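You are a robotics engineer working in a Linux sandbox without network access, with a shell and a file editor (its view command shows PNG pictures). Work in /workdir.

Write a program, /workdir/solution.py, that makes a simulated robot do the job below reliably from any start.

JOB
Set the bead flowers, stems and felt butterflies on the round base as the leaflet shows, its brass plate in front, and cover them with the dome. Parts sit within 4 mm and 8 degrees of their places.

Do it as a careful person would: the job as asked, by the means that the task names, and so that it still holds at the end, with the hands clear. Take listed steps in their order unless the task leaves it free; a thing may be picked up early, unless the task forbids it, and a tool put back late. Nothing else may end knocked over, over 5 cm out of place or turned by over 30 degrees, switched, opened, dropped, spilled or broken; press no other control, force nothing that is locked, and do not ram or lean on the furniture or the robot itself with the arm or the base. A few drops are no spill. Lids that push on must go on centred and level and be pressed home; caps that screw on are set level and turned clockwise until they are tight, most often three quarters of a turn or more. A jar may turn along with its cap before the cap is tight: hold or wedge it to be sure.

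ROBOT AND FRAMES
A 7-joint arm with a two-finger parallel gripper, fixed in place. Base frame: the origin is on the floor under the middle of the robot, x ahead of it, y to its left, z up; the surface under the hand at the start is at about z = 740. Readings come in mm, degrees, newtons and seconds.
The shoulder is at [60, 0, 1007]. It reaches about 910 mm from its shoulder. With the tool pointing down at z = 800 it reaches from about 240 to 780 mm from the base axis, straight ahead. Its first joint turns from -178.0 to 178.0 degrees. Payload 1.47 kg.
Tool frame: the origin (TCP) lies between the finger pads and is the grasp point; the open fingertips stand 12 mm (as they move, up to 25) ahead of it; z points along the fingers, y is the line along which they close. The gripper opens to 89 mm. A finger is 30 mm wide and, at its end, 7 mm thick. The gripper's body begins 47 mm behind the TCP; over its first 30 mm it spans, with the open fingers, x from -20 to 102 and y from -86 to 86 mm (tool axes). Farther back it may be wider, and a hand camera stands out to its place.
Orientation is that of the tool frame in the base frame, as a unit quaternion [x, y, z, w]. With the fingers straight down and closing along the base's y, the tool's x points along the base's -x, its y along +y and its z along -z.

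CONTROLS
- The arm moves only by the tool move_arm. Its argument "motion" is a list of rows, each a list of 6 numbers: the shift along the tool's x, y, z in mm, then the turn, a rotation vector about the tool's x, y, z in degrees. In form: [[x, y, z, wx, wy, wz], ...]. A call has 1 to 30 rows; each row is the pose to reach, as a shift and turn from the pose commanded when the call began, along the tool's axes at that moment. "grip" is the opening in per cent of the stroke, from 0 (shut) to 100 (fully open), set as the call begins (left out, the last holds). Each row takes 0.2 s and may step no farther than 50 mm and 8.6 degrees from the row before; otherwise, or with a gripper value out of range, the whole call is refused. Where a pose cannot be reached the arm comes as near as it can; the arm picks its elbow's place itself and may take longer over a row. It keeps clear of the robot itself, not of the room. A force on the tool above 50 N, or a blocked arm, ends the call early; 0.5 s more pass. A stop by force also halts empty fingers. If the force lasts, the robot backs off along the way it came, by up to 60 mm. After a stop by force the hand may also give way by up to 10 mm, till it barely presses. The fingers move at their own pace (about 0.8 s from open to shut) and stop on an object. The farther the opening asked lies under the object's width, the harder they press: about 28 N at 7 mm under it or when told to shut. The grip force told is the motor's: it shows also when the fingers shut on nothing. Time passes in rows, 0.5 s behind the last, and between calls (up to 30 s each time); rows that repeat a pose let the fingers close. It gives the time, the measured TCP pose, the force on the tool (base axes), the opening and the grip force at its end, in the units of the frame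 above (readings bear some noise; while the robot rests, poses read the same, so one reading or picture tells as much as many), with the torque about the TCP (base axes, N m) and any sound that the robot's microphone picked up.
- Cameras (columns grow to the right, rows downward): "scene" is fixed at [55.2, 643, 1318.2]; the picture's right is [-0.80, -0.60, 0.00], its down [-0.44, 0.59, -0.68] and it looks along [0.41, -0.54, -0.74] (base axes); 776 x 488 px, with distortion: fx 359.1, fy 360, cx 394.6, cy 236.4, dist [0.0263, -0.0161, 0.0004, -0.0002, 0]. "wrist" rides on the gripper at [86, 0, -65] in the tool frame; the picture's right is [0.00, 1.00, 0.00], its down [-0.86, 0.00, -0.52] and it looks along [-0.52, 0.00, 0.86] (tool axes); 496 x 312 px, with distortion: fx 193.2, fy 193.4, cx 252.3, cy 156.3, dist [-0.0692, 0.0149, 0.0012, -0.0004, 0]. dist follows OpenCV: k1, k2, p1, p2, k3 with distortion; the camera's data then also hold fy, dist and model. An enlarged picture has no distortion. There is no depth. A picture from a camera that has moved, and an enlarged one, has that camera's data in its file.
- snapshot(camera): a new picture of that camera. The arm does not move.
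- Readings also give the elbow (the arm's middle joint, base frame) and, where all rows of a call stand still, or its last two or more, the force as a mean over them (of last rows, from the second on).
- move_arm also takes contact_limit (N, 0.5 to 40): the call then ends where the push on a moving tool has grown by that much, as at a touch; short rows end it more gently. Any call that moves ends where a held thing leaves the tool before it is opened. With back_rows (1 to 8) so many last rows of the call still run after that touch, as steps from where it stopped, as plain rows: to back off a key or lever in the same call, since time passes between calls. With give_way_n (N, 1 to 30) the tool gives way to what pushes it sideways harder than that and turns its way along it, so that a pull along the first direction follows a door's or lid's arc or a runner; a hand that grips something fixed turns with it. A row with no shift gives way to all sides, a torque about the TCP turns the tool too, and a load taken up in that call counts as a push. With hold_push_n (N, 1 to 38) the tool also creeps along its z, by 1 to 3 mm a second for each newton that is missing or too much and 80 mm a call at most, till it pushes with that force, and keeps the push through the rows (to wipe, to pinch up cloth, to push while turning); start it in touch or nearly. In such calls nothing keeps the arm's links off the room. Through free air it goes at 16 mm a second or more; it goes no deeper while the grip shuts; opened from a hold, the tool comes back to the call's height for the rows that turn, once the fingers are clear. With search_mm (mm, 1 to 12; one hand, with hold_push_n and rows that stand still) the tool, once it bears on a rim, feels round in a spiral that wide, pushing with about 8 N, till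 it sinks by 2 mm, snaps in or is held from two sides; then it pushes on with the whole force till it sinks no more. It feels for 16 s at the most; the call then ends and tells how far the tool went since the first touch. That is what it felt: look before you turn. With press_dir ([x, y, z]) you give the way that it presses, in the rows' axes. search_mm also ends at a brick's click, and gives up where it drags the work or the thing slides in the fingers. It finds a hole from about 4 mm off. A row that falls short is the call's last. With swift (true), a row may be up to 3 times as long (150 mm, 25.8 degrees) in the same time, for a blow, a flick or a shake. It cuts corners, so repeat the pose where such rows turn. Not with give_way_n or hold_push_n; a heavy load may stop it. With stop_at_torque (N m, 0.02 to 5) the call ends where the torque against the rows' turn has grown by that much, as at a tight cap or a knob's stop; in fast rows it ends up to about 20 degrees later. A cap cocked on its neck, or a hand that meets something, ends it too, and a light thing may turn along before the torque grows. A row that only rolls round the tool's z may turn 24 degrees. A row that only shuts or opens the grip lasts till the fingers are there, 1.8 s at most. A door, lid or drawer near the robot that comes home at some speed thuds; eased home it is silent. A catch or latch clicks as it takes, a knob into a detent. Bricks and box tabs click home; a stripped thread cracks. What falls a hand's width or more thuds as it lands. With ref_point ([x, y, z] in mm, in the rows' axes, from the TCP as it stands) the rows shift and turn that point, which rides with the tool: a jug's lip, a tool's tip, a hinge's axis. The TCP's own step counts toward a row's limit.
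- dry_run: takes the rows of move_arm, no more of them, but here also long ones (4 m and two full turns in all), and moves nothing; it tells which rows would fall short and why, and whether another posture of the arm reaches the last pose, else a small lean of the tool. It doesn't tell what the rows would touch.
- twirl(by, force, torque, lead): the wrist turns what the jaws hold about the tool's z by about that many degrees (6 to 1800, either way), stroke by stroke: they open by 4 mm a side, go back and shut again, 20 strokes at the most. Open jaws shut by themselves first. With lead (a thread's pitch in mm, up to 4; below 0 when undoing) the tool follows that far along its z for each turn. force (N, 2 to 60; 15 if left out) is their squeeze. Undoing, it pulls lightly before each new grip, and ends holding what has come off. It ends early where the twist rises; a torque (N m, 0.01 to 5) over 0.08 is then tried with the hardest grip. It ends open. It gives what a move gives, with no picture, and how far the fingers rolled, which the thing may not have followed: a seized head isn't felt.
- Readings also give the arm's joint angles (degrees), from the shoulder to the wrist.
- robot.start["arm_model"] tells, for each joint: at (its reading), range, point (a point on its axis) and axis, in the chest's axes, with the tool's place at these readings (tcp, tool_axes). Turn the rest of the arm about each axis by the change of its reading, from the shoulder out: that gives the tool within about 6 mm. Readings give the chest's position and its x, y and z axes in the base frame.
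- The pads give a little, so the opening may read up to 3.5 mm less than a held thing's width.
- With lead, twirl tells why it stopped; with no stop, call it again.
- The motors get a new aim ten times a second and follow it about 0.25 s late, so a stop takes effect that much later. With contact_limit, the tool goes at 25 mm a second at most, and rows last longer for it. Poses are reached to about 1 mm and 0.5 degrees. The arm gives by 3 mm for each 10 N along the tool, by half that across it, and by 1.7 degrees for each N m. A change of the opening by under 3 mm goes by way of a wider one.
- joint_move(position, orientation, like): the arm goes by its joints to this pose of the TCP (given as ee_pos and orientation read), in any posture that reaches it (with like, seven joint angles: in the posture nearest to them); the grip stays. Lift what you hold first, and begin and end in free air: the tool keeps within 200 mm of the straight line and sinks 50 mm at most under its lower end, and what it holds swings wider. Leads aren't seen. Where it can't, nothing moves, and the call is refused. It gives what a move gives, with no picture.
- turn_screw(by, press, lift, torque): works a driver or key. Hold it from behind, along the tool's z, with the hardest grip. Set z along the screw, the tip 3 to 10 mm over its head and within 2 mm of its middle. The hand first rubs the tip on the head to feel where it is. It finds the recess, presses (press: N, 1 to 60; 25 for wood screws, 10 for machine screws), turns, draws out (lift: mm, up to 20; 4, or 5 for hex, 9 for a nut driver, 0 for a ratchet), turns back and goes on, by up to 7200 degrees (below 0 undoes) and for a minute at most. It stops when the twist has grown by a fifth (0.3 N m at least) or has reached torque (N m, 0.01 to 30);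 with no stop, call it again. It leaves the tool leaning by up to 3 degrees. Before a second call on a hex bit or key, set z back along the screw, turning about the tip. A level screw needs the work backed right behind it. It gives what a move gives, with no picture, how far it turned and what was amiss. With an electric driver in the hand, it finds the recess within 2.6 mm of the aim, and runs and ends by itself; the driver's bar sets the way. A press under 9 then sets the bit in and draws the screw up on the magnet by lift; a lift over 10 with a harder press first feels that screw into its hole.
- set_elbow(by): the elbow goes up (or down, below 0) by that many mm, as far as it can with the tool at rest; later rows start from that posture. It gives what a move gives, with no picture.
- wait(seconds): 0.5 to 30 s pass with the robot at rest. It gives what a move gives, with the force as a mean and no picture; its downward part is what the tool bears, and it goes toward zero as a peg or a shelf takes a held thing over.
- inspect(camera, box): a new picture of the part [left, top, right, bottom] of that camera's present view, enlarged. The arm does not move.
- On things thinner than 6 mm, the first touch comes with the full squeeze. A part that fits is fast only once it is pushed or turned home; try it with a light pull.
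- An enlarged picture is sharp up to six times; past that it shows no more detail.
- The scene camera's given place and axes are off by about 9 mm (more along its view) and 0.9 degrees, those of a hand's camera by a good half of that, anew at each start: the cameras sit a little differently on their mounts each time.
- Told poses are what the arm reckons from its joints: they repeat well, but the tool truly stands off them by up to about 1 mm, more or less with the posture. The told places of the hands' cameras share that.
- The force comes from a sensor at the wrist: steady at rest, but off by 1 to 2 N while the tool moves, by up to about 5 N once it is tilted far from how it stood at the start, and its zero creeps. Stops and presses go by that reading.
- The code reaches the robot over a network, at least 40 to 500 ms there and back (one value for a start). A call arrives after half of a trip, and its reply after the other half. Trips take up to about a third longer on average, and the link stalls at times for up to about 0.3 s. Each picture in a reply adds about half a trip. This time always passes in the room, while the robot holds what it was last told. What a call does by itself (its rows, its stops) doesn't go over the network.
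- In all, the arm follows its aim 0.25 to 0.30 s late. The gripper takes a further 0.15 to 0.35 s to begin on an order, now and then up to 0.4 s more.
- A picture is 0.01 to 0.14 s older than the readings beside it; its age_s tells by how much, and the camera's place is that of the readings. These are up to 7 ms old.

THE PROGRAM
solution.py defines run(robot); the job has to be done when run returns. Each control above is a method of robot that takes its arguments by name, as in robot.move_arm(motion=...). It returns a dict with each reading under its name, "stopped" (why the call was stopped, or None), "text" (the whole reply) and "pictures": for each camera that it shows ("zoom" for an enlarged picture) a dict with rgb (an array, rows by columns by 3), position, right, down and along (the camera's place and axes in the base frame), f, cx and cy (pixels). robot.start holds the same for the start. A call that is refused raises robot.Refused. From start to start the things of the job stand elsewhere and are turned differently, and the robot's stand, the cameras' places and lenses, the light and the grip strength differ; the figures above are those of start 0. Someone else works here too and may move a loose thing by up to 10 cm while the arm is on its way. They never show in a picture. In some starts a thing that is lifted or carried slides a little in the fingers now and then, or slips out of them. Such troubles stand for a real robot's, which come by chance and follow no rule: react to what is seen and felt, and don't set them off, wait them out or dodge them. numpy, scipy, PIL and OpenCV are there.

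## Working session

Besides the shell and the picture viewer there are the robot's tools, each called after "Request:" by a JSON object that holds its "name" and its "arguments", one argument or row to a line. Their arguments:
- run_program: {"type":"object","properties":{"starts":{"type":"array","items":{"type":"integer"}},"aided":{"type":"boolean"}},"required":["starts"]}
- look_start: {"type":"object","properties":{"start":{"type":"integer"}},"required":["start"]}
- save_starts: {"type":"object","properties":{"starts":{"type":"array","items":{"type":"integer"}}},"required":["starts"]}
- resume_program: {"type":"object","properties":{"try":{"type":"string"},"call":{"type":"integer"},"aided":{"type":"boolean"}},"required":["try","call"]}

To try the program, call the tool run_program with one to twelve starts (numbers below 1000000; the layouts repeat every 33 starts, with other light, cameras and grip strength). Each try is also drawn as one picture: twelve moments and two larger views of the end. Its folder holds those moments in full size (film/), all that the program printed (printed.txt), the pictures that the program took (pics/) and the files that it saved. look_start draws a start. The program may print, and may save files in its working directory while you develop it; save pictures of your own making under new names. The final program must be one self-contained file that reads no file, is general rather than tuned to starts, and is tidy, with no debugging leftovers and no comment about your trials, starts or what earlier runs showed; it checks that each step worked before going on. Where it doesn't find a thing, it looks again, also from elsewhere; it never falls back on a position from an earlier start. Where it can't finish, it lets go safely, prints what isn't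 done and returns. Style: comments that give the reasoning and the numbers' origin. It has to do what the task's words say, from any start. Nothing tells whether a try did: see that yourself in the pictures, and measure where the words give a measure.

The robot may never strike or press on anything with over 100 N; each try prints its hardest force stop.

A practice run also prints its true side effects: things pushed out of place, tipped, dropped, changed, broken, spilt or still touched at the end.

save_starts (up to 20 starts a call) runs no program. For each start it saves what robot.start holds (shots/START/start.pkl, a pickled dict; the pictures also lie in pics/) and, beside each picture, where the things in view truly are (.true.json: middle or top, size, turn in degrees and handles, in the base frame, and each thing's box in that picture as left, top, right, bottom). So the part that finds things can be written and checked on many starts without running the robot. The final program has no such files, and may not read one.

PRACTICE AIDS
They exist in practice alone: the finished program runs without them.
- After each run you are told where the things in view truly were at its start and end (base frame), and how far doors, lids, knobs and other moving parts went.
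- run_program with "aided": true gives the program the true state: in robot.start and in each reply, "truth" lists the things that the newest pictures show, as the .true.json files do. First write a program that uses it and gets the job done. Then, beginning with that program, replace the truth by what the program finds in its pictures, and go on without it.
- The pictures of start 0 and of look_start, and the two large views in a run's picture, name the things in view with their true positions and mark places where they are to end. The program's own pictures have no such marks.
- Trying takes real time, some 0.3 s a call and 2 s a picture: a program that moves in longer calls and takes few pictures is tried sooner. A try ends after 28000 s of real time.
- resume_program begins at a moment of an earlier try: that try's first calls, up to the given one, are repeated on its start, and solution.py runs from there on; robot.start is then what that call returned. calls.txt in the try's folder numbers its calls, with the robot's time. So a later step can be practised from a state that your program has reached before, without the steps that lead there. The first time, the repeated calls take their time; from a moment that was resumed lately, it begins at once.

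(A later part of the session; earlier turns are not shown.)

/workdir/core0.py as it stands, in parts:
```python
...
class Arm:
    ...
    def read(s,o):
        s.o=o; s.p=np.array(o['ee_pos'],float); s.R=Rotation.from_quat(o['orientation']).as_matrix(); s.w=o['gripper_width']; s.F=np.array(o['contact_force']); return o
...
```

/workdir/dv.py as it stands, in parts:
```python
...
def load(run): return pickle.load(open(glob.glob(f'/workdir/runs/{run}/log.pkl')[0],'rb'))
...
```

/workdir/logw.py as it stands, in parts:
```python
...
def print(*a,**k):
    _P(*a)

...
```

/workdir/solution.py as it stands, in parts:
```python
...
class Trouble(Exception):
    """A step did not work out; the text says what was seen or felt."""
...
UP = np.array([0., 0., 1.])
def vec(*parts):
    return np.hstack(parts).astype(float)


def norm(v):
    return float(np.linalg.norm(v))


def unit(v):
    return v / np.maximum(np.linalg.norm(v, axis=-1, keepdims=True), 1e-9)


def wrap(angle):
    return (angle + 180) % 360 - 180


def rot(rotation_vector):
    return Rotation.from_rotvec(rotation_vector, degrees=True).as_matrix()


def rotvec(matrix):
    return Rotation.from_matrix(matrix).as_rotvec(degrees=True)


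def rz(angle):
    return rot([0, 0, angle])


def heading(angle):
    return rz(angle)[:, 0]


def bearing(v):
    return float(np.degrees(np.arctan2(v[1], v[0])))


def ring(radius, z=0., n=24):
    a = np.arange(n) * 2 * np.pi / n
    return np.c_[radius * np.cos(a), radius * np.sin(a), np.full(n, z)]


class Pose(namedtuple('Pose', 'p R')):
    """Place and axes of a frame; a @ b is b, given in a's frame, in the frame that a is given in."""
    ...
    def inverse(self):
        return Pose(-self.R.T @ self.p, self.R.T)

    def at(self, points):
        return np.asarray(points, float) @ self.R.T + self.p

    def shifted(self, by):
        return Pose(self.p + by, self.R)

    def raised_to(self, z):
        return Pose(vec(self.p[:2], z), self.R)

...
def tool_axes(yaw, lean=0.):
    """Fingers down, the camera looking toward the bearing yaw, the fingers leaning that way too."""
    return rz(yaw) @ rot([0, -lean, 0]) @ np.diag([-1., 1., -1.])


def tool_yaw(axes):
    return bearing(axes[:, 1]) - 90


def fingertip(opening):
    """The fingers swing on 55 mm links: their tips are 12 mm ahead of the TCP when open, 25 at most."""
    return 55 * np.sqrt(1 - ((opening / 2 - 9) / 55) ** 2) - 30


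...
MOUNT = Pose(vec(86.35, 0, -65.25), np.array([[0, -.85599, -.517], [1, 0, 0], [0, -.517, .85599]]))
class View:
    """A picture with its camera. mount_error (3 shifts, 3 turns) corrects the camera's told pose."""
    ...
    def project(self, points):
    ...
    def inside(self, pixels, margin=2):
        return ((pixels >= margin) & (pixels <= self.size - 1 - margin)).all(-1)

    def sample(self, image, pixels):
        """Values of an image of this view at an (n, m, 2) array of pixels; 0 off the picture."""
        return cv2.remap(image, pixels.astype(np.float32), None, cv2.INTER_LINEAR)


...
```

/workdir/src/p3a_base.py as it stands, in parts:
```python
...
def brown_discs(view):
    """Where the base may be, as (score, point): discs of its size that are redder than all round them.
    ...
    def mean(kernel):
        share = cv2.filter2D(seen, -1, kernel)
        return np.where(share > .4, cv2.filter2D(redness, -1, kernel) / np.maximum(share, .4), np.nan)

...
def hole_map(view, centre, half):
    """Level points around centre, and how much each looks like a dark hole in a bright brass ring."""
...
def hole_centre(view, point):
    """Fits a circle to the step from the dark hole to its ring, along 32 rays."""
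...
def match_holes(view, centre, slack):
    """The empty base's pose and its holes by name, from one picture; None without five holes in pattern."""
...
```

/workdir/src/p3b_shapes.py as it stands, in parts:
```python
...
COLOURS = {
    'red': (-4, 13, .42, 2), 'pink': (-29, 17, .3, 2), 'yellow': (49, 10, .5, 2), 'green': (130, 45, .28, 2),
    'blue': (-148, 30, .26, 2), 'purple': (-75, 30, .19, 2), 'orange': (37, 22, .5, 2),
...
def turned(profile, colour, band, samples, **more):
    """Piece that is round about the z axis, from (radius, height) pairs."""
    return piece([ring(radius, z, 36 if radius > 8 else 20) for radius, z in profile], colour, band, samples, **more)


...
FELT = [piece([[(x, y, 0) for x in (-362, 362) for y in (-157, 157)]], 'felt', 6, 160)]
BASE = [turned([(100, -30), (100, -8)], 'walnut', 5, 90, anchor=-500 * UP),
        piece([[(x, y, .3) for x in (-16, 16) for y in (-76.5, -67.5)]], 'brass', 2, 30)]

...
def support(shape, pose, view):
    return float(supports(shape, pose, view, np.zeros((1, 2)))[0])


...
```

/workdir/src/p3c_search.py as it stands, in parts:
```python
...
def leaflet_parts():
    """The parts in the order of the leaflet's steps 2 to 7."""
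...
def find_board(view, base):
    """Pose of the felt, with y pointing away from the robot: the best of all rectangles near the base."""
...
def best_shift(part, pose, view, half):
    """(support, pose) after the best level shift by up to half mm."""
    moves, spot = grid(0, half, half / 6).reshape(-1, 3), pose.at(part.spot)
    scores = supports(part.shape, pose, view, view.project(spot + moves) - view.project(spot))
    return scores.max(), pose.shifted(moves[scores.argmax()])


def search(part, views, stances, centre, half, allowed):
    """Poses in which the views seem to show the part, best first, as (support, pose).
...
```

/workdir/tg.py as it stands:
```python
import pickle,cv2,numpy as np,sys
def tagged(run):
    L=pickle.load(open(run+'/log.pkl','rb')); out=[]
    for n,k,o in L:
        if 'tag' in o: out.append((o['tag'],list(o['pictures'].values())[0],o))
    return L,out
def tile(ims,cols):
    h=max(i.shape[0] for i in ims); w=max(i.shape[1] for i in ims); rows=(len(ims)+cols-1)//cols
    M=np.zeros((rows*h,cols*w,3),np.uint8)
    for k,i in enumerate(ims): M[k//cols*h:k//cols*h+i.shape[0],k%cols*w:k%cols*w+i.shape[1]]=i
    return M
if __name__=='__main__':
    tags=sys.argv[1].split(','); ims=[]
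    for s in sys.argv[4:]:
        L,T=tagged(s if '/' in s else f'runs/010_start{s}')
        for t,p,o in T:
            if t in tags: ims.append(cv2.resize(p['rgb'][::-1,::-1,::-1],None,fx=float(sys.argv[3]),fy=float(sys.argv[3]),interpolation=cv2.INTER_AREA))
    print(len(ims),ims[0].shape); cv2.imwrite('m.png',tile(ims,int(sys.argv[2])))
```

View /workdir/m.png

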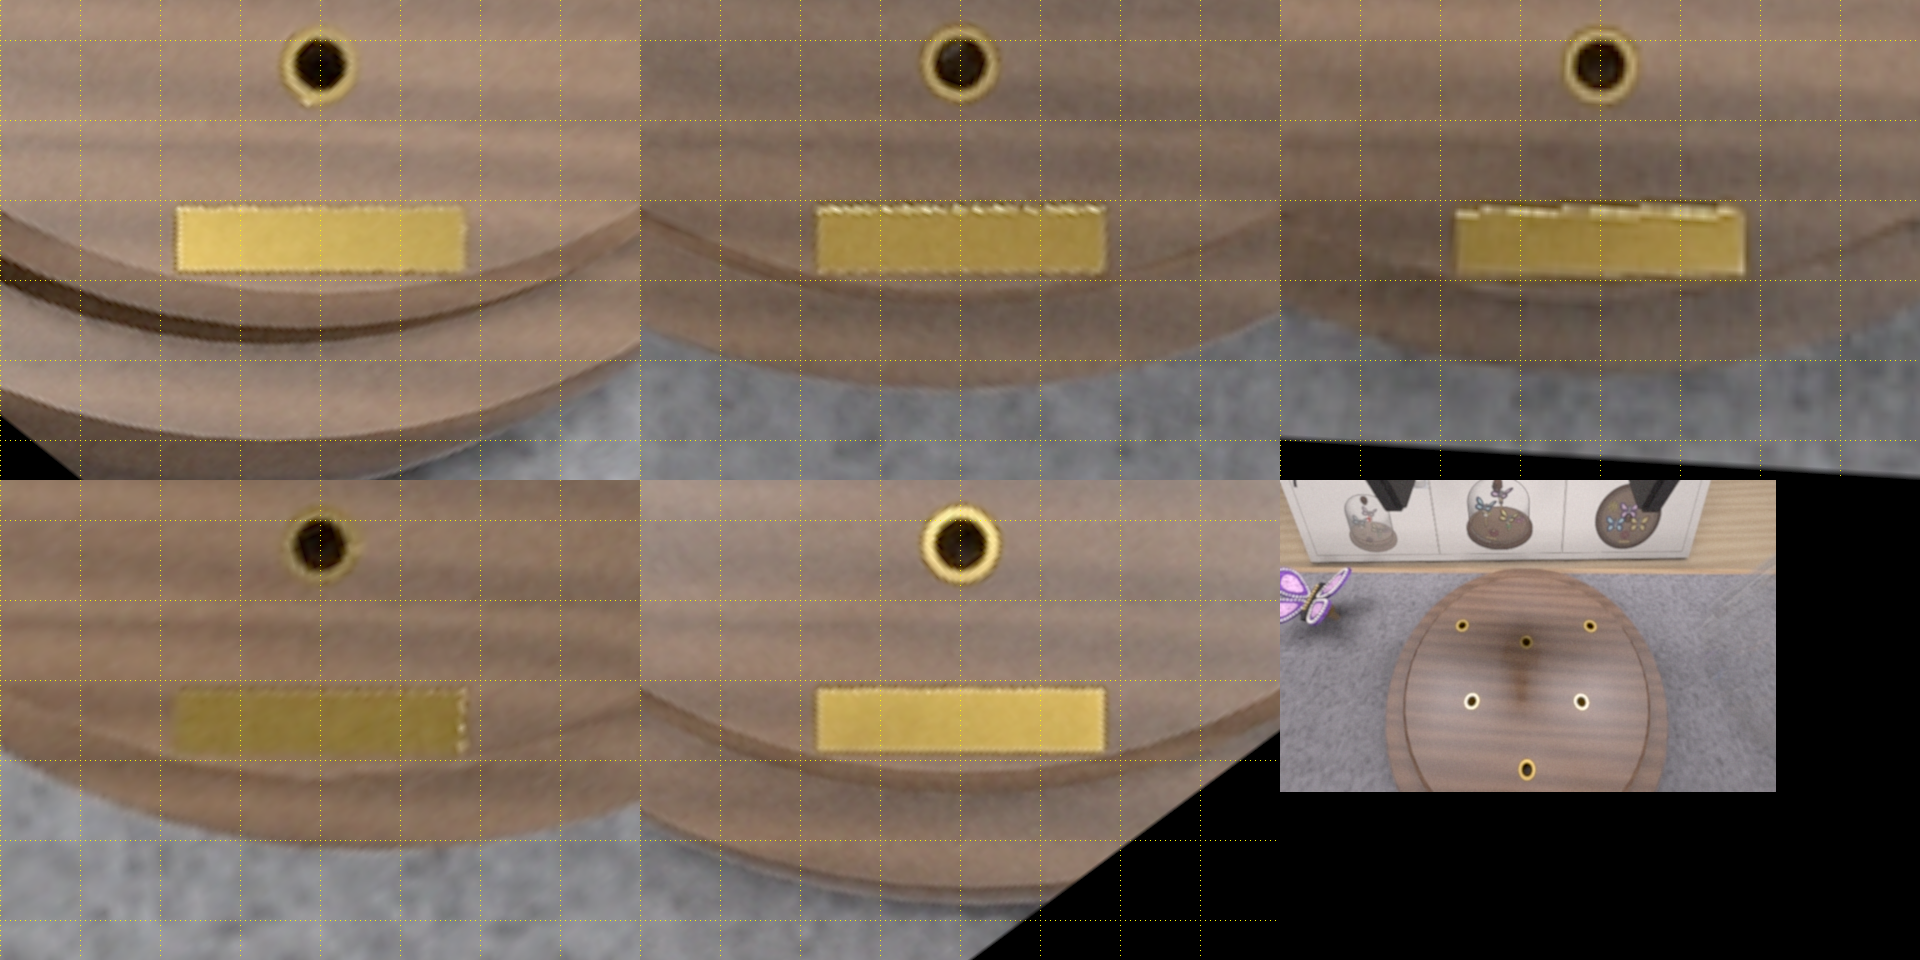

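```bash
cd /workdir && python - <<'E'
import json,os,numpy as np
for s in range(23):
    th={}
    for c in ('scene','wrist'):
        for t in json.load(open(f'shots/{s}/pics/000_{c}.true.json'))['things']: th[t['name']]=t
    r=lambda n:(int(np.hypot(th[n]['centre'][0]-60,th[n]['centre'][1])) if n in th else -1)
    b=th['round walnut base']; bd=th['grey bead board']; a=np.radians(bd['yaw']); d=np.array(b['centre'][:2])-bd['centre'][:2]
    print(s,'base r',r('round walnut base'),'az',int(np.degrees(np.arctan2(b['centre'][1],b['centre'][0]-60))),'yaw',b['yaw'],'uv',int(d@[np.cos(a),np.sin(a)]),int(d@[-np.sin(a),np.cos(a)]),'board',bd['yaw'],'dome',r('clear display dome'),'orange',r('orange felt butterfly'),'purple',r('purple felt butterfly'),'long',r('long brass stem'),[ (n[:6],t['yaw']) for n,t in th.items() if 'butter' in n and abs(t['yaw']+45)>3])
E
python - <<'E'
s=open('/workdir/src/p3b_shapes.py').read()
s=s.replace("'red': (-4, 13, .42, 2), 'pink': (-29, 17, .3, 2), 'yellow': (49, 10, .5, 2)","'red': (-4, 13, .33, 2), 'pink': (-29, 17, .27, 2), 'yellow': (49, 10, .42, 2)")
s=s.replace("for x in (-16, 16) for y in (-76.5, -67.5)","for x in (-18, 18) for y in (-79, -71)").replace("turned([(100, -30), (100, -8)]","turned([(98, -30), (100, -28), (100, -10), (98, -8)]")
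open('/workdir/src/p3b_shapes.py','w').write(s)
E
python t6.py | grep -v board
```

```text
0 base r 568 az 46 yaw -45.0 uv 0 50 board -45.0 dome 614 orange 694 purple 651 long 454 []
   red 0.68/0.14 e1.6 | yel 0.63/0.27 e0.2 | pin 0.82/0.00 e1.4 | sho 0.39/0.00 e1.4 | med 0.63/0.14 e1.7 | lon 0.75/0.15 e1.3 | ora 0.78/0.20 e0.9 y-45 | blu 0.83/0.00 e1.2 y-45 | pur 0.78/0.00 e0.5 y-45 | dom 0.81/0.24 e1.4 6.5
   base [-0.1  1.3 -0. ] -46.0 0.89
   red 0.72/0.06 e1.1 | yel 0.51/0.30 e0.7 | pin 0.80/0.00 e1.0 | sho 0.39/0.00 e1.0 | med 0.43/0.20 e6.7 | lon 0.53/0.16 e4.1 | ora 0.69/0.17 e1.2 y-45 | blu 0.80/0.00 e0.5 y-45 | pur 0.51/0.00 e0.4 y-46 | dom 0.78/0.32 e1.2 6.1
   base [-0.4  0.4 -0. ] -44.7 0.87
   red 0.72/0.15 e1.6 | yel 0.67/0.28 e1.6 | pin 0.81/0.00 e0.8 | sho 0.45/0.00 e1.3 | med 0.56/0.26 e2.7 | lon 0.74/0.14 e0.5 | ora 0.75/0.19 e1.1 y-45 | blu 0.80/0.00 e1.2 y-45 | pur 0.70/0.00 e1.0 y-45 | dom 0.84/0.36 e0.8 5.7
   base [ 0.9  0.3 -0. ] -44.5 0.86
   red 0.68/0.13 e1.3 | yel 0.40/0.29 e1.2 | pin 0.78/0.00 e0.8 | sho 0.38/0.00 e0.9 | med 0.42/0.23 e0.3 | lon 0.55/0.13 e3.3 | ora 0.71/0.18 e1.2 y-44 | blu 0.77/0.00 e0.8 y-45 | pur 0.82/0.00 e0.8 y-45 | dom 0.90/0.34 e1.6 6.2
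   base [-0.4  1.3 -0. ] -44.4 0.9
   red 0.72/0.13 e2.9 | yel 0.68/0.26 e2.2 | pin 0.80/0.00 e1.9 | sho 0.48/0.00 e2.8 | med 0.65/0.15 e3.8 | lon 0.53/0.37 e3.0 | ora 0.74/0.17 e2.7 y-45 | blu 0.79/0.00 e2.3 y-45 | pur 0.82/0.00 e1.6 y-45 | dom 0.83/0.23 e1.9 6.4
   base [-1.7  1.  -0. ] -46.0 0.79
   red 0.46/0.13 e0.8 | yel 0.67/0.31 e2.6 | pin 0.77/0.08 e0.6 | sho 0.43/0.00 e2.0 | med 0.58/0.15 e2.5 | lon 0.67/0.14 e2.4 | ora 0.71/0.22 e1.3 y-45 | blu 0.80/0.00 e0.5 y-44 | pur 0.40/0.00 e0.8 y-45 | dom 0.81/0.35 e2.2 6.6
   base [ 0.2  0.7 -0. ] -44.4 0.78Traceback (most recent call last):
  File "<stdin>", line 7, in <module>
KeyError: 'grey bead board'
```

```bash
cd /workdir && python - <<'E'
import json,os,numpy as np
for s in range(23):
    th={}
    for c in ('scene','wrist'):
        for t in json.load(open(f'shots/{s}/pics/000_{c}.true.json'))['things']: th[t['name']]=t
    r=lambda n:(int(np.hypot(th[n]['centre'][0]-60,th[n]['centre'][1])) if n in th else -1)
    b=th['round walnut base']; bd=th.get('grey bead board',b); a=np.radians(bd['yaw']); d=np.array(b['centre'][:2])-bd['centre'][:2]
    print(s,'base r',r('round walnut base'),'az',int(np.degrees(np.arctan2(b['centre'][1],b['centre'][0]-60))),'yaw',b['yaw'],'uv',int(d@[np.cos(a),np.sin(a)]),int(d@[-np.sin(a),np.cos(a)]),'board',bd['yaw'],'dome',r('clear display dome'),'orange',r('orange felt butterfly'),'purple',r('purple felt butterfly'),'long',r('long brass stem'),[ (n[:6],t['yaw']) for n,t in th.items() if 'butter' in n and abs(t['yaw']+45)>3])
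E
```

```text
0 base r 568 az 46 yaw -45.0 uv 0 50 board -45.0 dome 614 orange 694 purple 651 long 454 []
1 base r 568 az 46 yaw -45.0 uv 0 0 board -45.0 dome 615 orange 694 purple 651 long 454 []
2 base r 667 az 46 yaw -45.0 uv 0 0 board -45.0 dome 708 orange 785 purple 747 long 548 []
3 base r 518 az 41 yaw -45.0 uv 0 49 board -45.0 dome 589 orange 627 purple 590 long 390 []
4 base r 571 az 53 yaw 47.0 uv 0 0 board 47.0 dome 645 orange 761 purple 714 long 520 []
5 base r 517 az 46 yaw -45.0 uv 0 50 board -45.0 dome 568 orange 649 purple 604 long 408 []
6 base r 517 az 46 yaw -45.0 uv 0 50 board -45.0 dome 568 orange 649 purple 604 long 408 []
7 base r 618 az 41 yaw -45.0 uv 0 50 board -45.0 dome 679 orange 720 purple 687 long 486 []
8 base r 545 az 53 yaw -146.0 uv -9 22 board -45.0 dome 598 orange 717 purple 668 long 475 []
9 base r 629 az 55 yaw -45.0 uv 0 0 board -45.0 dome 628 orange 786 purple 733 long 542 []
10 base r 522 az 52 yaw -45.0 uv 0 50 board -45.0 dome 550 orange 675 purple 621 long 431 []
11 base r 670 az 50 yaw -45.0 uv 0 0 board -45.0 dome 694 orange 806 purple 762 long 565 []
12 base r 670 az 50 yaw -45.0 uv 0 50 board -45.0 dome 694 orange 806 purple 761 long 565 []
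13 base r 617 az 46 yaw -45.0 uv 0 49 board -45.0 dome 661 orange 739 purple 700 long 501 []
14 base r 501 az 48 yaw 137.0 uv -12 -16 board -45.0 dome 613 orange 694 purple 651 long 454 []
15 base r 573 az 36 yaw -45.0 uv 0 50 board -45.0 dome 657 orange 656 purple 629 long 428 []
16 base r 579 az 56 yaw -45.0 uv 0 0 board -45.0 dome 584 orange 743 purple 687 long 500 []
17 base r 571 az 51 yaw -45.0 uv 0 50 board -45.0 dome 598 orange 717 purple 668 long 475 []
18 base r 574 az 53 yaw 50.0 uv 0 0 board 50.0 dome 645 orange 761 purple 714 long 520 []
19 base r 540 az 47 yaw -39.0 uv -10 -17 board -44.0 dome 656 orange 725 purple 686 long 487 []
20 base r 568 az 46 yaw -45.0 uv 0 50 board -45.0 dome 614 orange 694 purple 651 long 454 []
21 base r 571 az 51 yaw -45.0 uv 0 50 board -45.0 dome 598 orange 718 purple 668 long 475 []
22 base r 622 az 37 yaw -45.0 uv 0 49 board -45.0 dome 700 orange 703 purple 678 long 477 []
```

```bash
cd /workdir && cat > src/p2_arm.py <<'E'


# ---------------------------------------------------------------------------------- arm

# From the arm model: the shoulder's place, the stretched length from there to the wrist joint,
# and the way from the wrist joint to the TCP across and along the tool.
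SHOULDER = vec(60, 0, 1007)
ARM_LENGTH, WRIST_ACROSS, WRIST_ALONG = 649., 76., 247.
OPEN = 88.8
STILL = [0.] * 6


def outward(point):
    return bearing(point - SHOULDER)


def posture(pose):
    """Distance from shoulder to wrist joint, and the last joint's angle, with the elbow straight up."""
    along = pose.R[:, 2]
    flange = pose.p - WRIST_ALONG * along - SHOULDER
    out = unit(flange * [1, 1, 0])
    across = unit(out - (out @ along) * along)
    roll = -bearing([across @ pose.R[:, 0], across @ pose.R[:, 1]])
    return norm(flange - WRIST_ACROSS * across), roll


def reachable(pose):
    """Keeps 12 mm off the stretched arm, and as far out as the task's 240 mm for the folded one."""
    return 200 < posture(pose)[0] < ARM_LENGTH - 12 and norm(pose.p[:2]) > 250


def drawn_in(pose):
    """The pose, brought toward the robot as far as the arm's length asks."""
    for _ in range(8):
        pose = pose.shifted(-heading(outward(pose.p)) * max(posture(pose)[0] - (ARM_LENGTH - 13), 0))
    return pose


class Arm:
    """Moves in the base frame, the grip in mm, and pictures with a corrected camera."""

    def __init__(self, robot):
        self.robot = robot
        self.lens = robot.start['pictures']['wrist']
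        self.mount_error = np.zeros(6)
        self.gains = np.ones(3)
        self._read(robot.start)

    def _read(self, reply, aim=None):
        self.opening = reply['gripper_width']
        self.force = vec(reply['contact_force'])
        self.roll = reply['joint angles'][6]
        self.pose = Pose(vec(reply['ee_pos']), Rotation.from_quat(reply['orientation']).as_matrix())
        # Rows count from the commanded pose, so an aim that was reached beats the noisy reading.
        if aim and self.near(aim, 1.2):
            self.pose = aim
        return reply['stopped']

    def _call(self, control, aim=None, **arguments):
        try:
            return self._read(getattr(self.robot, control)(**arguments), aim)
        except self.robot.Refused as refusal:
            raise Trouble(f'the arm refused a move: {refusal}') from None

    def near(self, pose, mm):
        return norm(pose.p - self.pose.p) < mm and norm(rotvec(pose.R.T @ self.pose.R)) < .6 * mm

    def send(self, poses, opening=None, **options):
        """One call with a row for each pose. Returns why it was stopped, or None."""
        back = self.pose.inverse()
        rows = [vec(q.p, rotvec(q.R)).tolist() for q in (back @ pose for pose in poses)]
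        if opening is not None:
            options['grip'] = float(np.clip(100 * opening / OPEN, 0, 100))
        return self._call('move_arm', poses[-1], motion=rows, **options)

    def _swing(self, start, goal):
        """Turn about the vertical from start to goal, the way round that the last joint allows.

        The joint ends at 175 degrees; the arm makes up some 25 more by moving its elbow aside.
        """
        turn = wrap(tool_yaw(goal.R) - tool_yaw(start.R))
        now = self.roll + wrap(posture(start)[1] - self.roll)
        about = now - turn + wrap(outward(goal.p) - outward(start.p))
        then = about + wrap(posture(goal)[1] - about)
        return turn + 360 * np.sign(then) * (abs(then) > 200)

    def way(self, start, goal, speed=160., turn_rate=35.):
        """The rows of a straight move, cut into calls that each start and end softly."""
        swing = self._swing(start, goal)
        rest = rotvec(start.R.T @ rz(-swing) @ goal.R)
        angle = abs(swing) + norm(rest)
        # A row takes 0.2 s; one call takes 30 rows, two of which go to the soft start and end.
        rows = max(norm(goal.p - start.p) / (.2 * speed), angle / (.2 * turn_rate), 1)
        calls = int(np.ceil(max(rows / 26, angle / 170)))
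        n = int(np.ceil(rows / calls)) + 2
        steps = np.minimum(np.minimum(np.arange(n), np.arange(n)[::-1]) * .34 + .33, 1) if n > 3 else np.ones(2)
        return [[drawn_in(Pose(start.p + s * (goal.p - start.p), rz(s * swing) @ start.R @ rot(s * rest)))
                 for s in (call + np.cumsum(steps) / steps.sum()) / calls] for call in range(calls)]

    def go(self, goal, speed=160., **options):
        """Straight move. Returns why it ended early, or None."""
        for poses in self.way(self.pose, goal, speed):
            stopped = self.send(poses, **options)
            if not stopped and not self.near(poses[-1], 4):
                self.rest()
                stopped = None if self.near(poses[-1], 4) else 'it fell short'
            if stopped:
                return stopped
        return None

    def move(self, goal, **options):
        """A move that has to arrive."""
        stopped = self.go(goal, **options)
        if stopped:
            raise Trouble(f'a move ended early ({stopped})')

    def unfold(self, goal):
        """Goes by the joints, into the posture with the elbow up and the wrist unflipped."""
        self._call('joint_move', position=goal.p.tolist(), orientation=Rotation.from_matrix(goal.R).as_quat().tolist(),
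                   like=[outward(goal.p), 15, 0, 95, 0, 80, posture(goal)[1]])

    def grip(self, opening):
        """Opening 0 squeezes with the full force."""
        self.send([self.pose], opening)

    def rest(self):
        self._call('wait', self.pose, seconds=.5)

    def _view(self, picture):
        view = View(picture, self.mount_error, self.gains)
        self.pose = view.tool  # the camera's told pose is steadier than the TCP's
        return view

    def snapshot(self):
        return self._view(self.robot.snapshot(camera='wrist')['pictures']['wrist'])

    def zoom(self, point, half):
        """Enlarged picture that shows half mm above and below the point."""
        eye = self.pose @ MOUNT
        wide = View(dict(self.lens, position=eye.p, right=eye.R[:, 0], down=eye.R[:, 1], along=eye.R[:, 2]),
                    self.mount_error)
        share = np.clip(2 * wide.f[1] * half / max(wide.depth(point), 1) / wide.size[1], 1 / 6, 1)
        reach = share * wide.size / 2
        middle = np.clip(wide.project(point), reach, wide.size - reach)
        box = [int(round(x)) for x in vec(middle - reach, middle + reach)]
        return self._view(self.robot.inspect(camera='wrist', box=box)['pictures']['zoom'])
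E
cat > src/p3d_room.py <<'E'


# ---------------------------------------------------------------------------------- clearance

def hand_boxes(opening):
    """The hand's half at y > 0 as boxes (low corner, high corner) in the tool frame.

    The task gives the fingers and the first 30 mm of the body; the rest is read off the scene's pictures.
    """
    tip, side = fingertip(opening), opening / 2
    return np.array([[(-15, side, tip - 20), (15, side + 8, tip)],
                     [(-15, side, tip - 42), (15, side + 17, tip - 20)],
                     [(-19, side - 6, -47), (19, side + 35, tip - 42)],
                     [(-21, 0, -80), (21, side + 42, -46)],
                     [(21, 0, -85), (105, 20, -44)],
                     [(-45, 0, -100), (60, 58, -80)],
                     [(-80, 0, -290), (60, 58, -100)]])


def gap(boxes, points):
    """Least distance from the points to the boxes; below 0 inside."""
    beyond = np.maximum(boxes[:, :1] - points, points - boxes[:, 1:])
    return float((np.linalg.norm(np.maximum(beyond, 0), axis=2) + np.minimum(beyond.max(2), 0)).min(initial=99))


def corners(boxes):
    return np.array([corner for low, high in boxes for corner in product(*zip(low, high))])


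def body(part):
    """Points on the part's surface, in its own frame, at most some 12 mm apart."""
    if part.kind == 'dome':
        glass = [(91, z) for z in range(0, 101, 12)] + [(86, 112), (76, 122), (64, 129), (50, 133), (35, 135)]
        return np.concatenate([part.points[::3]] + [ring(radius, z, 48) for radius, z in glass])
    shaft = [ring(3, z, 4) for z in np.arange(0, part.spot[2], 6)]
    return np.concatenate([part.points[::2]] + shaft)


def part_boxes(part):
    clouds = [body(part)] if part.kind == 'dome' else [one.points for one in part.shape]
    return np.array([(cloud.min(0), cloud.max(0)) for cloud in clouds])


# The leaflet stands 178 mm behind the board's middle and leans back by 30 degrees, up to 255 mm over the felt.
LEAFLET = np.array([(x, 172 + .55 * z, z) for x in range(-420, 421, 20) for z in range(0, 261, 20)], float)


class Room:
    """Tells how far the hand, and what it holds, stays from the other things as they were last seen."""

    def __init__(self, board, base, others):
        self.base = base
        self.points = np.concatenate([board.at(LEAFLET)] + [part.pose.at(body(part)) for part in others if part.pose])

    def floor(self, points):
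        """Height of the felt or of the base under the points."""
        radius = np.linalg.norm((points - self.base.p)[..., :2], axis=-1)
        return self.base.p[2] - np.select([radius < 87, radius < 102], [0, LEDGE_DROP], BASE_Z - BOARD_Z)

    def headroom(self, points):
        return float((points[:, 2] - self.floor(points)).min())

    def hand_headroom(self, tool, opening):
        half = corners(hand_boxes(opening))
        return self.headroom(tool.at(np.r_[half, half * [1, -1, 1]]))

    def hand_gap(self, tool, opening):
        points = tool.inverse().at(self.points[np.linalg.norm(self.points - tool.p, axis=1) < 320])
        points[:, 1] = np.abs(points[:, 1])
        return gap(hand_boxes(opening), points)

    def part_gap(self, part, pose):
        return gap(part_boxes(part), pose.inverse().at(self.points[np.linalg.norm(self.points - pose.p, axis=1) < 230]))
E
cat > src/p4_job.py <<'E'


# ---------------------------------------------------------------------------------- grips

# Where the pads touch a kind of part (its own frame), how wide it is there, how far the fingertips reach past
# that point, where on the pad's width it lies, the fingers' opening on the way in and the lean that suits best.
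# A butterfly is held by the tips of its fore wings, near the pads' front edge so that they pass the long
# stem; the lean lets the camera see its socket from behind.
Hold = namedtuple('Hold', 'point width depth offset opening lean')


def hold_of(part):
    return {'flower': Hold(22.5 * UP, 30.8, 4.7, 0, 46, 0),
            'stem': Hold(part.spot, 13.4, 5, 0, 30, 0),
            'butterfly': Hold(vec(0, 19.5, 32), 61.5, 7.5, -7, 78, 22),
            'dome': Hold(151 * UP, 28, 8, 0, 50, 0)}[part.kind]


def gripping(hold, spin, lean):
    """The tool's pose in the part's frame."""
    axes = tool_axes(spin, lean)
    return Pose(hold.point - axes @ vec(hold.offset, 0, fingertip(hold.width) - hold.depth), axes)


SOCKET_DEPTH = 11.
UPRIGHT = np.eye(3)
SEEN = .3  # support from which a part counts as seen; other things of its colour reach about that


class Job:
    def __init__(self, robot):
        self.robot, self.arm = robot, Arm(robot)
        self.parts = leaflet_parts()
        self.base = self.board = None
        self.load = self.held = None  # the part in the fingers, and its pose in the tool frame

    # ------------------------------------------------------------------------------ finding the things

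    def overhead(self, point, yaw, lean=0.):
        """A pose from which all is seen and nothing touched: the fingertips pass 20 mm over the leaflet."""
        return drawn_in(Pose(vec(point[:2], 1050), tool_axes(yaw, lean)))

    def base_guesses(self, views):
        """Places of brown discs within reach, those first that several views agree on."""
        discs = [found for view in views for found in brown_discs(view) if 300 < norm(found[1][:2]) < 850]
        return sorted((point for _, point in sorted(discs, key=first, reverse=True)),
                      key=lambda point: -sum(score for score, other in discs if norm(other - point) < 70))

    def find_base(self):
        """Goes over the likeliest discs until one has the base's holes; else turns about and looks anew."""
        arm, tried = self.arm, []
        views = [View(picture) for picture in self.robot.start['pictures'].values()]
        arm.move(arm.pose.raised_to(max(arm.pose.p[2], 1050)), opening=OPEN)
        for azimuth in (45, 0, -45, 90, -90, None):
            for guess in [point for point in self.base_guesses(views) if all(norm(point - p) > 70 for p in tried)][:2]:
                tried.append(guess)
                arm.unfold(self.overhead(guess - 30 * heading(outward(guess)), outward(guess) - 45, -10))
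                for _, point in brown_discs(arm.snapshot())[:2]:
                    match = match_holes(arm.zoom(point, 100), point, 25)
                    if match:
                        self.base = match[0]
                        return
            if azimuth is not None:
                arm.unfold(self.overhead(SHOULDER + 450 * heading(azimuth), azimuth - 45))
                views = [arm.snapshot()]
        raise Trouble('the base is nowhere to be seen')

    def calibrate(self):
        """Sees the holes from five sides, all of them above the dome's knob, and corrects the camera's mount."""
        arm, sightings = self.arm, []
        for roll, lean, height, back in ((-145, 20, 150, 100), (-75, -20, 160, -20), (140, -10, 170, 0),
                                         (70, 15, 160, 60), (0, 0, 160, -40)):
            yaw = outward(self.base.p) - 180 - roll
            arm.move(drawn_in(Pose(self.base.p + height * UP - back * heading(yaw), tool_axes(yaw, lean))))
            view = arm.zoom(self.base.p, 85)
            match = match_holes(view, self.base.p, 25)
            if match:
                self.base = match[0]
                sightings += [(view, name, view.project(point)) for name, point in match[1].items()]
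        if len(sightings) < 15:
            raise Trouble("the base's holes cannot be made out")
        arm.mount_error, self.base, misfit = calibrate(sightings, self.base)
        print('cal', arm.mount_error.round(2), self.base.p.round(2), round(self.base.yaw, 2), round(misfit, 3))  # DEV
        if misfit > .4:
            raise Trouble('the views of the base do not agree')

    def balance_white(self):
        """The felt round the base is grey; the less red half of what lies there leaves out wood and parts."""
        view = self.arm.snapshot()
        colours = view.sample(view.smooth, view.project(self.base.at(ring(125, -30, 120)))[None])[0] + 1
        redness = colours[:, 0] / colours[:, 2]
        grey = np.median(colours[(redness <= np.percentile(redness, 70)) & (colours.min(1) > 15)], axis=0)
        self.arm.gains = self.arm.gains * grey.mean() / grey

    def on_table(self, margin):
        """Tells the points that lie over the board, or up to margin beside it but not in the leaflet."""
        def allowed(points):
            x, y, _ = np.moveaxis(self.board.inverse().at(points), -1, 0)
            return (np.abs(x) < 370 + margin) & (-165 - margin < y) & (y < 180)
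        return allowed

    def stances(self, part):
        """How a part that stands may stand: on the felt, on its peg, or in the base."""
        return [(BOARD_Z + PEG_HEIGHT * (part.kind == 'butterfly'), UPRIGHT)]

    def scan(self):
        """Six enlarged pictures that cover the board, and the dome's knob over it."""
        return [self.arm.zoom(self.board.at([x, y, z]), 130) for x in (-250, 0, 250) for y, z in ((-75, 30), (75, 60))]

    def survey(self):
        """Finds the board, and where the parts stand, from above the base."""
        out = outward(self.base.p)
        self.arm.move(self.overhead(self.base.p + 20 * heading(out), out + 180, -8))
        self.balance_white()
        view = self.arm.snapshot()
        self.board = find_board(view, self.base)
        if not self.board or support(FELT, self.board, view) < .35:
            raise Trouble('the board cannot be made out')
        views = self.scan()
        found = [(score, pose, part) for part in self.parts
                 for score, pose in search(part, views, self.stances(part), self.board.p, 420, self.on_table(30))]
        # The surest first: a weaker find in the same place is a likeness in colour only.
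        for score, pose, part in sorted(found, key=first, reverse=True):
            if score > .8 * SEEN and not part.pose and not self.taken(pose.at(part.spot)):
                part.pose = pose
                print('survey', part, round(score, 2), pose.p.round(1))  # DEV

    def taken(self, point):
        return any(part.pose and norm(part.pose.at(part.spot) - point) < part.radius + 10 for part in self.parts)

    # ------------------------------------------------------------------------------ moving about

    def room(self, without=None):
        return Room(self.board, self.base, [part for part in self.parts if part not in (without, self.load)])

    def clearance(self, room, tool, opening):
        gaps = [room.hand_gap(tool, opening), room.hand_headroom(tool, opening)]
        if self.load:
            pose = tool @ self.held
            gaps += [room.part_gap(self.load, pose), room.headroom(pose.at(body(self.load)))]
        return min(gaps)

    def travel(self, goal, opening=None):
        """Up, across and down; across at the least height that leaves 15 mm to everything."""
        arm, room = self.arm, self.room()
        widest = max(opening or 0, arm.opening)

        def clear(start, end, least):
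            rows = sum(arm.way(start, end, 100, 50), [])
            return all(self.clearance(room, pose, widest) > least for pose in rows)

        at_ends = min(self.clearance(room, pose, widest) for pose in (arm.pose, goal))
        if norm(goal.p - arm.pose.p) < 120 and clear(arm.pose, goal, min(at_ends - 1, 15)):
            return arm.move(goal, opening=opening)
        for height in np.arange(max(arm.pose.p[2], goal.p[2]), 1130, 12):
            start, end = drawn_in(arm.pose.raised_to(height)), drawn_in(goal.raised_to(height))
            if clear(start, end, 15):
                break
        else:
            raise Trouble('there is no clear way')
        for stop in (start, end, goal):
            if not arm.near(stop, 1):
                arm.move(stop, opening=opening if stop is end else None)
        if opening and abs(opening - arm.opening) > 3:
            arm.grip(opening)

    def cost(self, room, tool, opening, rise, sink=0.):
        """Price of working at a pose that the hand comes down to from rise mm above; infinite if it cannot."""
        if not (reachable(tool) and reachable(tool.shifted(rise * UP))) or room.hand_headroom(tool, opening) < .8 - sink:
            return np.inf
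        least = min(room.hand_gap(tool.shifted(up * UP), opening) for up in (0, 20, 45))
        # Room to spare counts up to 15 mm; the last joint is kept off its ends.
        return np.inf if least < 1 else 12 / min(least, 15) + max(abs(posture(tool)[1]) - 150, 0) / 30

    def place_of(self, part, spin=0.):
        """The part's pose in the finished display; spin turns the parts that are round."""
        if part.kind == 'dome':
            origin = -LEDGE_DROP * UP
        elif part.kind == 'butterfly':
            origin, spin = HOLES[part.stem.name] + (STEM_LENGTHS[part.stem.name] - HOLE_DEPTH - SOCKET_DEPTH) * UP, 0
        else:
            origin = HOLES[part.name] - HOLE_DEPTH * UP
        return self.base @ Pose(origin, rz(spin))

    def best_place(self, part, held):
        """(cost, pose of the part) of the best turn in which the part, so held, can be set."""
        room, opening = self.room(part), hold_of(part).width + 10
        rise = 125 if part.kind == 'dome' else 30
        options = []
        for spin in range(0, 1 if part.kind == 'butterfly' else 360, 15):
            place = self.place_of(part, spin)
            tool = place @ held.inverse()
            # A part may be let go 4 mm short of its seat.
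            options.append((self.cost(room, tool, opening, rise, 4) + abs(posture(tool)[1] - self.arm.roll) / 400, place))
        return min(options, key=first)

    def best_grip(self, part):
        """The tool's pose in the part's frame that suits both the taking and the setting."""
        hold, room, best = hold_of(part), self.room(part), (np.inf, None)
        spins = (90, 270) if part.kind == 'butterfly' else np.arange(0, 360, 15) - part.pose.yaw
        for lean in sorted(hold.lean + np.arange(-48, 49, 6), key=lambda lean: abs(lean - hold.lean)):
            for spin in spins:
                price = abs(lean - hold.lean) / 12 + 3 * (part.kind == 'butterfly' and spin != 90)
                if price >= best[0]:
                    continue
                grip = gripping(hold, spin, lean)
                tool = part.pose @ grip
                price += self.cost(room, tool, hold.opening, 25) + abs(posture(tool)[1] - self.arm.roll) / 400
                if price < best[0]:
                    best = min(best, (price + self.best_place(part, grip.inverse())[0], grip), key=first)
        if best[1] is None:
            raise Trouble(f'the hand has no room to take {part}')
        print('grip', part, round(best[0], 2), round(tool_yaw((part.pose @ best[1]).R)), round(180 - best[1].tilt))  # DEV
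        return best[1]

    # ------------------------------------------------------------------------------ taking a part

    def close_up(self, part, pose, margin):
        """Enlarged picture of the part at that pose, with margin mm all round."""
        points = pose.at(part.points)
        sight = unit(points.mean(0) - (self.arm.pose @ MOUNT).p)
        middle = (points.min(0) + points.max(0)) / 2
        return self.arm.zoom(middle, np.linalg.norm(np.cross(points - middle, sight), axis=1).max() + margin)

    def see(self, part, view):
        """Updates the pose of a part that stands about where it was; tells whether the view shows it there."""
        _, pose = best_shift(part, part.pose, view, 12)
        pose = fit(part.shape, pose, [view], (3, 3, 0, 1, 1, 5 * (part.kind == 'butterfly')))
        score = support(part.shape, pose, view)
        print('see', part, round(score, 2), pose.p.round(1), round(pose.tilt, 1))  # DEV
        if score > SEEN:
            part.pose = pose
        return score > SEEN

    def look_for(self, part):
        """Searches from where the hand is, then from above the board's middle and its two ends."""
        out = self.board.yaw + 90
        last, part.pose = part.pose, None
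        for x in (None, 0, -200, 200):
            if x is not None:
                self.travel(self.overhead(self.board.at([x, 60, 0]), out + 180 + x / 10, -8), OPEN)
                views = self.scan()
            elif last:
                views = [self.arm.snapshot()]
            else:
                continue
            for score, pose in search(part, views, self.stances(part), self.board.p, 520, self.on_table(130)):
                if score > SEEN and not self.taken(pose.at(part.spot)):
                    part.pose = pose
                    print('found', part, round(score, 2), pose.p.round(1))  # DEV
                    return
        raise Trouble(f'{part} is nowhere to be seen')

    def approach(self, part):
        """Brings the open fingers round the part, which is seen from above and once more from there."""
        arm, hold = self.arm, hold_of(part)
        for _ in range(4):
            if not part.pose:
                self.look_for(part)
            grip, planned = self.best_grip(part), part.pose
            tool = part.pose @ grip
            # The first look is a steep one, so that it and the second fix the part's height between them.
            self.travel(drawn_in(tool.shifted(55 * UP + 25 * heading(tool_yaw(tool.R)))), hold.opening)
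            above = self.close_up(part, part.pose, 18)
            if not self.see(part, above):
                self.look_for(part)
            elif norm(part.pose.p - planned.p) < 8:
                break
        else:
            raise Trouble(f'{part} does not stay where it was seen')
        tool = part.pose @ grip
        arm.move(tool.shifted(28 * UP))
        arm.move(tool, speed=25, contact_limit=4)
        beside = self.close_up(part, part.pose, 6)
        part.pose = fit(part.shape, part.pose, [above, beside], (2, 2, 2, 2, 2, 3 * (part.kind == 'butterfly')), reach=3)
        print('two', part, round(support(part.shape, part.pose, beside), 2), part.pose.p.round(2), round(part.pose.tilt, 1), round(part.pose.yaw, 1))  # DEV
        if support(part.shape, part.pose, beside) < SEEN:
            raise Trouble(f'{part} is not between the fingers')
        arm.move(Pose((part.pose @ grip).p, (part.pose @ grip).R if part.kind == 'butterfly' else tool.R))

    def measure_held(self, view, along, down):
        """Updates the held part's pose; it may have shifted by so many mm along the pads and downward."""
        part, tool = self.load, view.tool
        pose, butterfly = tool @ self.held, part.kind == 'butterfly'
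        frame = Pose(pose.at(hold_of(part).point), rz(tool_yaw(tool.R)))
        pitch = .3 if part.kind == 'dome' else 3
        pose = fit(part.shape, pose, [view], (along, .7, down, pitch / 2, pitch, 2 * butterfly), 3, frame)
        score = support(part.shape, pose, view)
        print('held', part, round(score, 2), 'moved', (frame.R.T @ (pose.p - (tool @ self.held).p)).round(2), 'rot', (frame.R.T @ rotvec(pose.R @ (tool @ self.held).R.T)).round(1))  # DEV
        if score < .8 * SEEN:
            raise Trouble(f'{part} is not seen in the fingers')
        self.held = tool.inverse() @ pose

    def pick(self, part):
        arm, hold = self.arm, hold_of(part)
        self.approach(part)
        arm.grip(0)
        if not hold.width - 5 < arm.opening < hold.width + 2.5:
            raise Trouble(f'the fingers shut to {arm.opening} mm on {part}, which is {hold.width} mm wide')
        self.load, self.held = part, arm.pose.inverse() @ part.pose
        self.measure_held(self.close_up(part, part.pose, 6), 1.5, .2)
        # Slowly and straight up, out of the rack or off the peg.
        arm.move(arm.pose.shifted(22 * UP), speed=25)

    # ------------------------------------------------------------------------------ setting a part

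    def track_base(self):
        """Looks whether the base still stands where it did, and follows it if not."""
        view = self.arm.zoom(self.base.p, 115)
        pose = fit(BASE, self.base, [view], (2, 2, 0, 0, 0, 1.5))
        print('base', round(support(BASE, pose, view), 2), (pose.p - self.base.p).round(1), round(pose.yaw - self.base.yaw, 1))  # DEV
        if support(BASE, pose, view) < .25:
            raise Trouble('the base is not where it was')
        if norm(pose.p - self.base.p) > 1.5 or abs(wrap(pose.yaw - self.base.yaw)) > 2:
            self.base = pose
        return view

    def see_hole(self, name, view):
        """Shifts the base's pose so that the hole lies where the view shows it."""
        expected = self.base.at(HOLES[name])
        points, score = hole_map(view, expected, 9)
        score *= np.linalg.norm(points - expected, axis=-1) < 3.5
        if score.max() < .15:
            raise Trouble('the hole is not seen where it should be')
        shift = hole_centre(view, points[np.unravel_index(score.argmax(), score.shape)]) - expected
        print('hole', name, round(float(score.max()), 2), shift.round(2))  # DEV
        self.base = self.base.shifted(shift)

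    def measure_stem(self, stem, views):
        """A stem has play in its hole, so its lean is fitted, about the middle of the part in the hole."""
        place = self.place_of(stem)
        pose = stem.pose if norm(stem.pose.p - place.p) < 2 else place
        stem.pose = fit(stem.shape, pose, views, (.5, .5, .3, 3, 3, 0), 4, Pose(place.p + 8 * UP, UPRIGHT))
        score = support(stem.shape, stem.pose, views[-1])
        print('stem', stem, round(score, 2), (stem.pose.at(stem.spot) - place.at(stem.spot)).round(2))  # DEV
        return score

    def bring(self, pose, **options):
        """Moves the held part to the pose."""
        return self.arm.go(pose @ self.held.inverse(), **options)

    def lower(self, top, bottom):
        """Lowers the held part from over top to bottom (poses) and tells how many mm are left to go.

        The first 6 mm, where rim may meet rim, go at 5 mm/s, since a stop takes effect 0.3 s late.
        """
        tool = self.held.inverse()
        rows = [top.shifted(-down * UP) @ tool for down in np.arange(-2, 4.1)]
        if not self.arm.send(rows, contact_limit=3):
            self.bring(bottom, speed=12, contact_limit=6)
        return (self.arm.pose @ self.held).p[2] - bottom.p[2]

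    def insert(self, part):
        """Sets a flower or stem in its hole, or a butterfly on its stem."""
        arm, stem = self.arm, part.stem
        depth = SOCKET_DEPTH if stem else HOLE_DEPTH
        price, place = self.best_place(part, self.held)
        if price == np.inf:
            raise Trouble(f'the hand has no room to set {part}')
        spin = place.yaw - self.base.yaw

        def mouth():
            """The part's pose as it is about to go in."""
            place = self.place_of(part, spin)
            return Pose(stem.pose.at(STEM_LENGTHS[stem.name] * UP) if stem else place.p + depth * UP, place.R)

        self.travel(drawn_in(mouth().shifted(55 * UP) @ self.held.inverse()))
        views = [self.track_base()]
        if stem:
            views = [self.close_up(stem, stem.pose, 10)]
            if self.measure_stem(stem, views) < .6 * SEEN:
                stem.done = False
                raise Trouble(f'{stem} is not seen in its hole')
        for attempt in range(4):
            self.travel(mouth().shifted(10 * UP) @ self.held.inverse())
            points = np.r_[(arm.pose @ self.held).at(part.points), mouth().at(ring(8, -22 if stem else 0))]
            view = arm.zoom((points.min(0) + points.max(0)) / 2, .42 * np.ptp(points[:, 2]) + 16)
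            self.measure_held(view, .3, 1.5)
            if stem:
                self.measure_stem(stem, views + [view])
            else:
                self.see_hole(part.name, view)
            self.bring(mouth().shifted(3 * UP))
            seat = self.place_of(part, spin)
            short = max(.6, .8 - self.room().hand_headroom(seat @ self.held.inverse(), arm.opening))
            left = self.lower(mouth(), seat.shifted(short * UP))
            print('lower', part, attempt, round(left, 2), arm.force)  # DEV
            if left < depth / 2:
                part.pose = arm.pose @ self.held
                return self.let_go()
        raise Trouble(f'{part} does not go in')

    def let_go(self):
        """Opens a little, and rises straight until the fingers are over the part."""
        arm = self.arm
        self.load = self.held = None
        arm.grip(arm.opening + 10)
        arm.move(arm.pose.shifted(25 * UP), speed=40)

    def cover(self, dome):
        """Lowers the dome over the butterflies, which leave it 19 mm all round, onto the base's ledge."""
        arm = self.arm
        price, place = self.best_place(dome, self.held)
        if price == np.inf:
            raise Trouble('the arm cannot bring the dome over the base')
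        spin = place.yaw - self.base.yaw
        self.travel(place.shifted(130 * UP) @ self.held.inverse())
        self.track_base()
        self.measure_held(self.close_up(dome, arm.pose @ self.held, 8), .3, 1.5)
        place = self.place_of(dome, spin)
        self.bring(place.shifted(125 * UP))
        if self.bring(place.shifted(13 * UP), speed=25, contact_limit=3):
            raise Trouble('the dome met something on its way down')
        self.bring(place.shifted(-3 * UP), speed=6, contact_limit=3)
        dome.pose = arm.pose @ self.held
        print('dome down', (dome.pose.p - place.p).round(1), arm.force)  # DEV
        self.let_go()

    def check(self, part):
        """Looks at a part that has been let go: (how far it is off its place in mm, and in degrees)."""
        arm, place = self.arm, self.place_of(part, part.pose.yaw - self.base.yaw)
        views = [self.close_up(part, place, 12)]
        self.travel(drawn_in(arm.pose.shifted(35 * UP + 40 * heading(tool_yaw(arm.pose.R)))))
        views.append(self.close_up(part, place, 12))
        tilt = dict(flower=2, stem=3, butterfly=4, dome=.3)[part.kind]
        part.pose = fit(part.shape, place, views, (2, 2, 2, tilt, tilt, 4 * (part.kind == 'butterfly')), 6)
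        score = min(support(part.shape, part.pose, view) for view in views)
        print('check', part, round(score, 2), (part.pose.at(part.spot) - place.at(part.spot)).round(1), rotvec(part.pose.R @ place.R.T).round(1))  # DEV
        if score < .7 * SEEN:
            part.pose = None
            raise Trouble(f'{part} is not seen in its place')
        return norm(part.pose.at(part.spot) - place.at(part.spot)), norm(rotvec(part.pose.R @ place.R.T))

    # ------------------------------------------------------------------------------ the whole

    def set_part(self, part):
        self.pick(part)
        self.cover(part) if part.kind == 'dome' else self.insert(part)
        self.check(part)
        part.done = True

    def work(self):
        self.find_base()
        self.calibrate()
        self.survey()
        for part in self.parts:
            self.set_part(part)
        self.travel(self.overhead(self.base.p, self.board.yaw + 270, -8))


def run(robot):
    try:
        Job(robot).work()
    except Trouble as trouble:
        print('Not done:', trouble)
E
cat > logw.py <<'E'


import pickle as _pk, time as _tm, os as _os, traceback as _tb
import builtins as _b
_print=_b.print
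_F=open('trace.txt','w')
def _P(*a,**k):
    _print(*a,file=_F); _F.flush()
def print(*a,**k):
    _P(*a)
    if str(a[0])[:1].isupper(): _print(*a)
_NAMES=dict(red='red bead flower',yellow='yellow bead flower',pink='pink bead flower',short='short brass stem',medium='medium brass stem',long='long brass stem',orange='orange felt butterfly',blue='blue felt butterfly',purple='purple felt butterfly',dome='clear display dome',base='round walnut base')
class _Log:
    """development only: records every reply"""
    def __init__(s,r):
        s._r=r; s.start=r.start; s.Refused=r.Refused; s.L=[('start',{},r.start)]; s.fits=[]
    def __getattr__(s,n):
        f=getattr(s._r,n)
        def g(**k):
            o=f(**k); s.L.append((n,k,o)); i=len(s.L)-1
            for p in o.get('pictures',{}).values(): p['call']=i
            if n=='move_arm': o=dict(o); s.L[-1]=(n,k,dict(o,pictures={}))
            if n not in('snapshot','inspect','dry_run'):
                _P(f"  [{i}] {n[:4]} {len(k.get('motion',[]))} t={o['time']} p={o['ee_pos']} F={o['contact_force']} w={o['gripper_width']} j={[round(x) for x in o['joint angles']]}",*[f'{a}={b if not isinstance(b,float) else round(b,1)}' for a,b in k.items() if a not in('motion','position','orientation','like')],o['stopped'] or '')
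                if o['stopped'] and 'contact_limit' not in k: _P('     TEXT',o['text'][:400].replace('\n',' | '))
            else: _P(f'  [{i}] pic')
            return o
        return g
    def save(s):
        _pk.dump(s.L,open('log.pkl','wb')); _pk.dump(s.fits,open('fits.pkl','wb'))
_vi=View.__init__
def _vinit(self,picture,*a,**k):
    _vi(self,picture,*a,**k); self.call=picture.get('call',0); self.args=(a,k)
View.__init__=_vinit
_fit=fit
def fit(shape,pose,views,*a,**k):
    out=_fit(shape,pose,views,*a,**k)
    import sys
    who=sys._getframe(1).f_code.co_name
    _R.fits.append((who,[tuple(p) for p in shape],tuple(pose),tuple(out),[(v.call,v.args) for v in views]))
    return out
_run=run
def run(robot):
    global _R
    _R=r=_Log(robot)
    try: _run(r)
    except Exception: _P(_tb.format_exc()); raise
    finally: r.save()
E
cat > mk.sh <<'E'
#!/bin/bash
cd /workdir; cat src/p*.py logw.py > solution.py; python -m pyflakes solution.py 2>/dev/null; python -c "import ast;ast.parse(open('solution.py').read())"; wc -l solution.py
E
chmod +x mk.sh; ./mk.sh
```

```text
1280 solution.py
```

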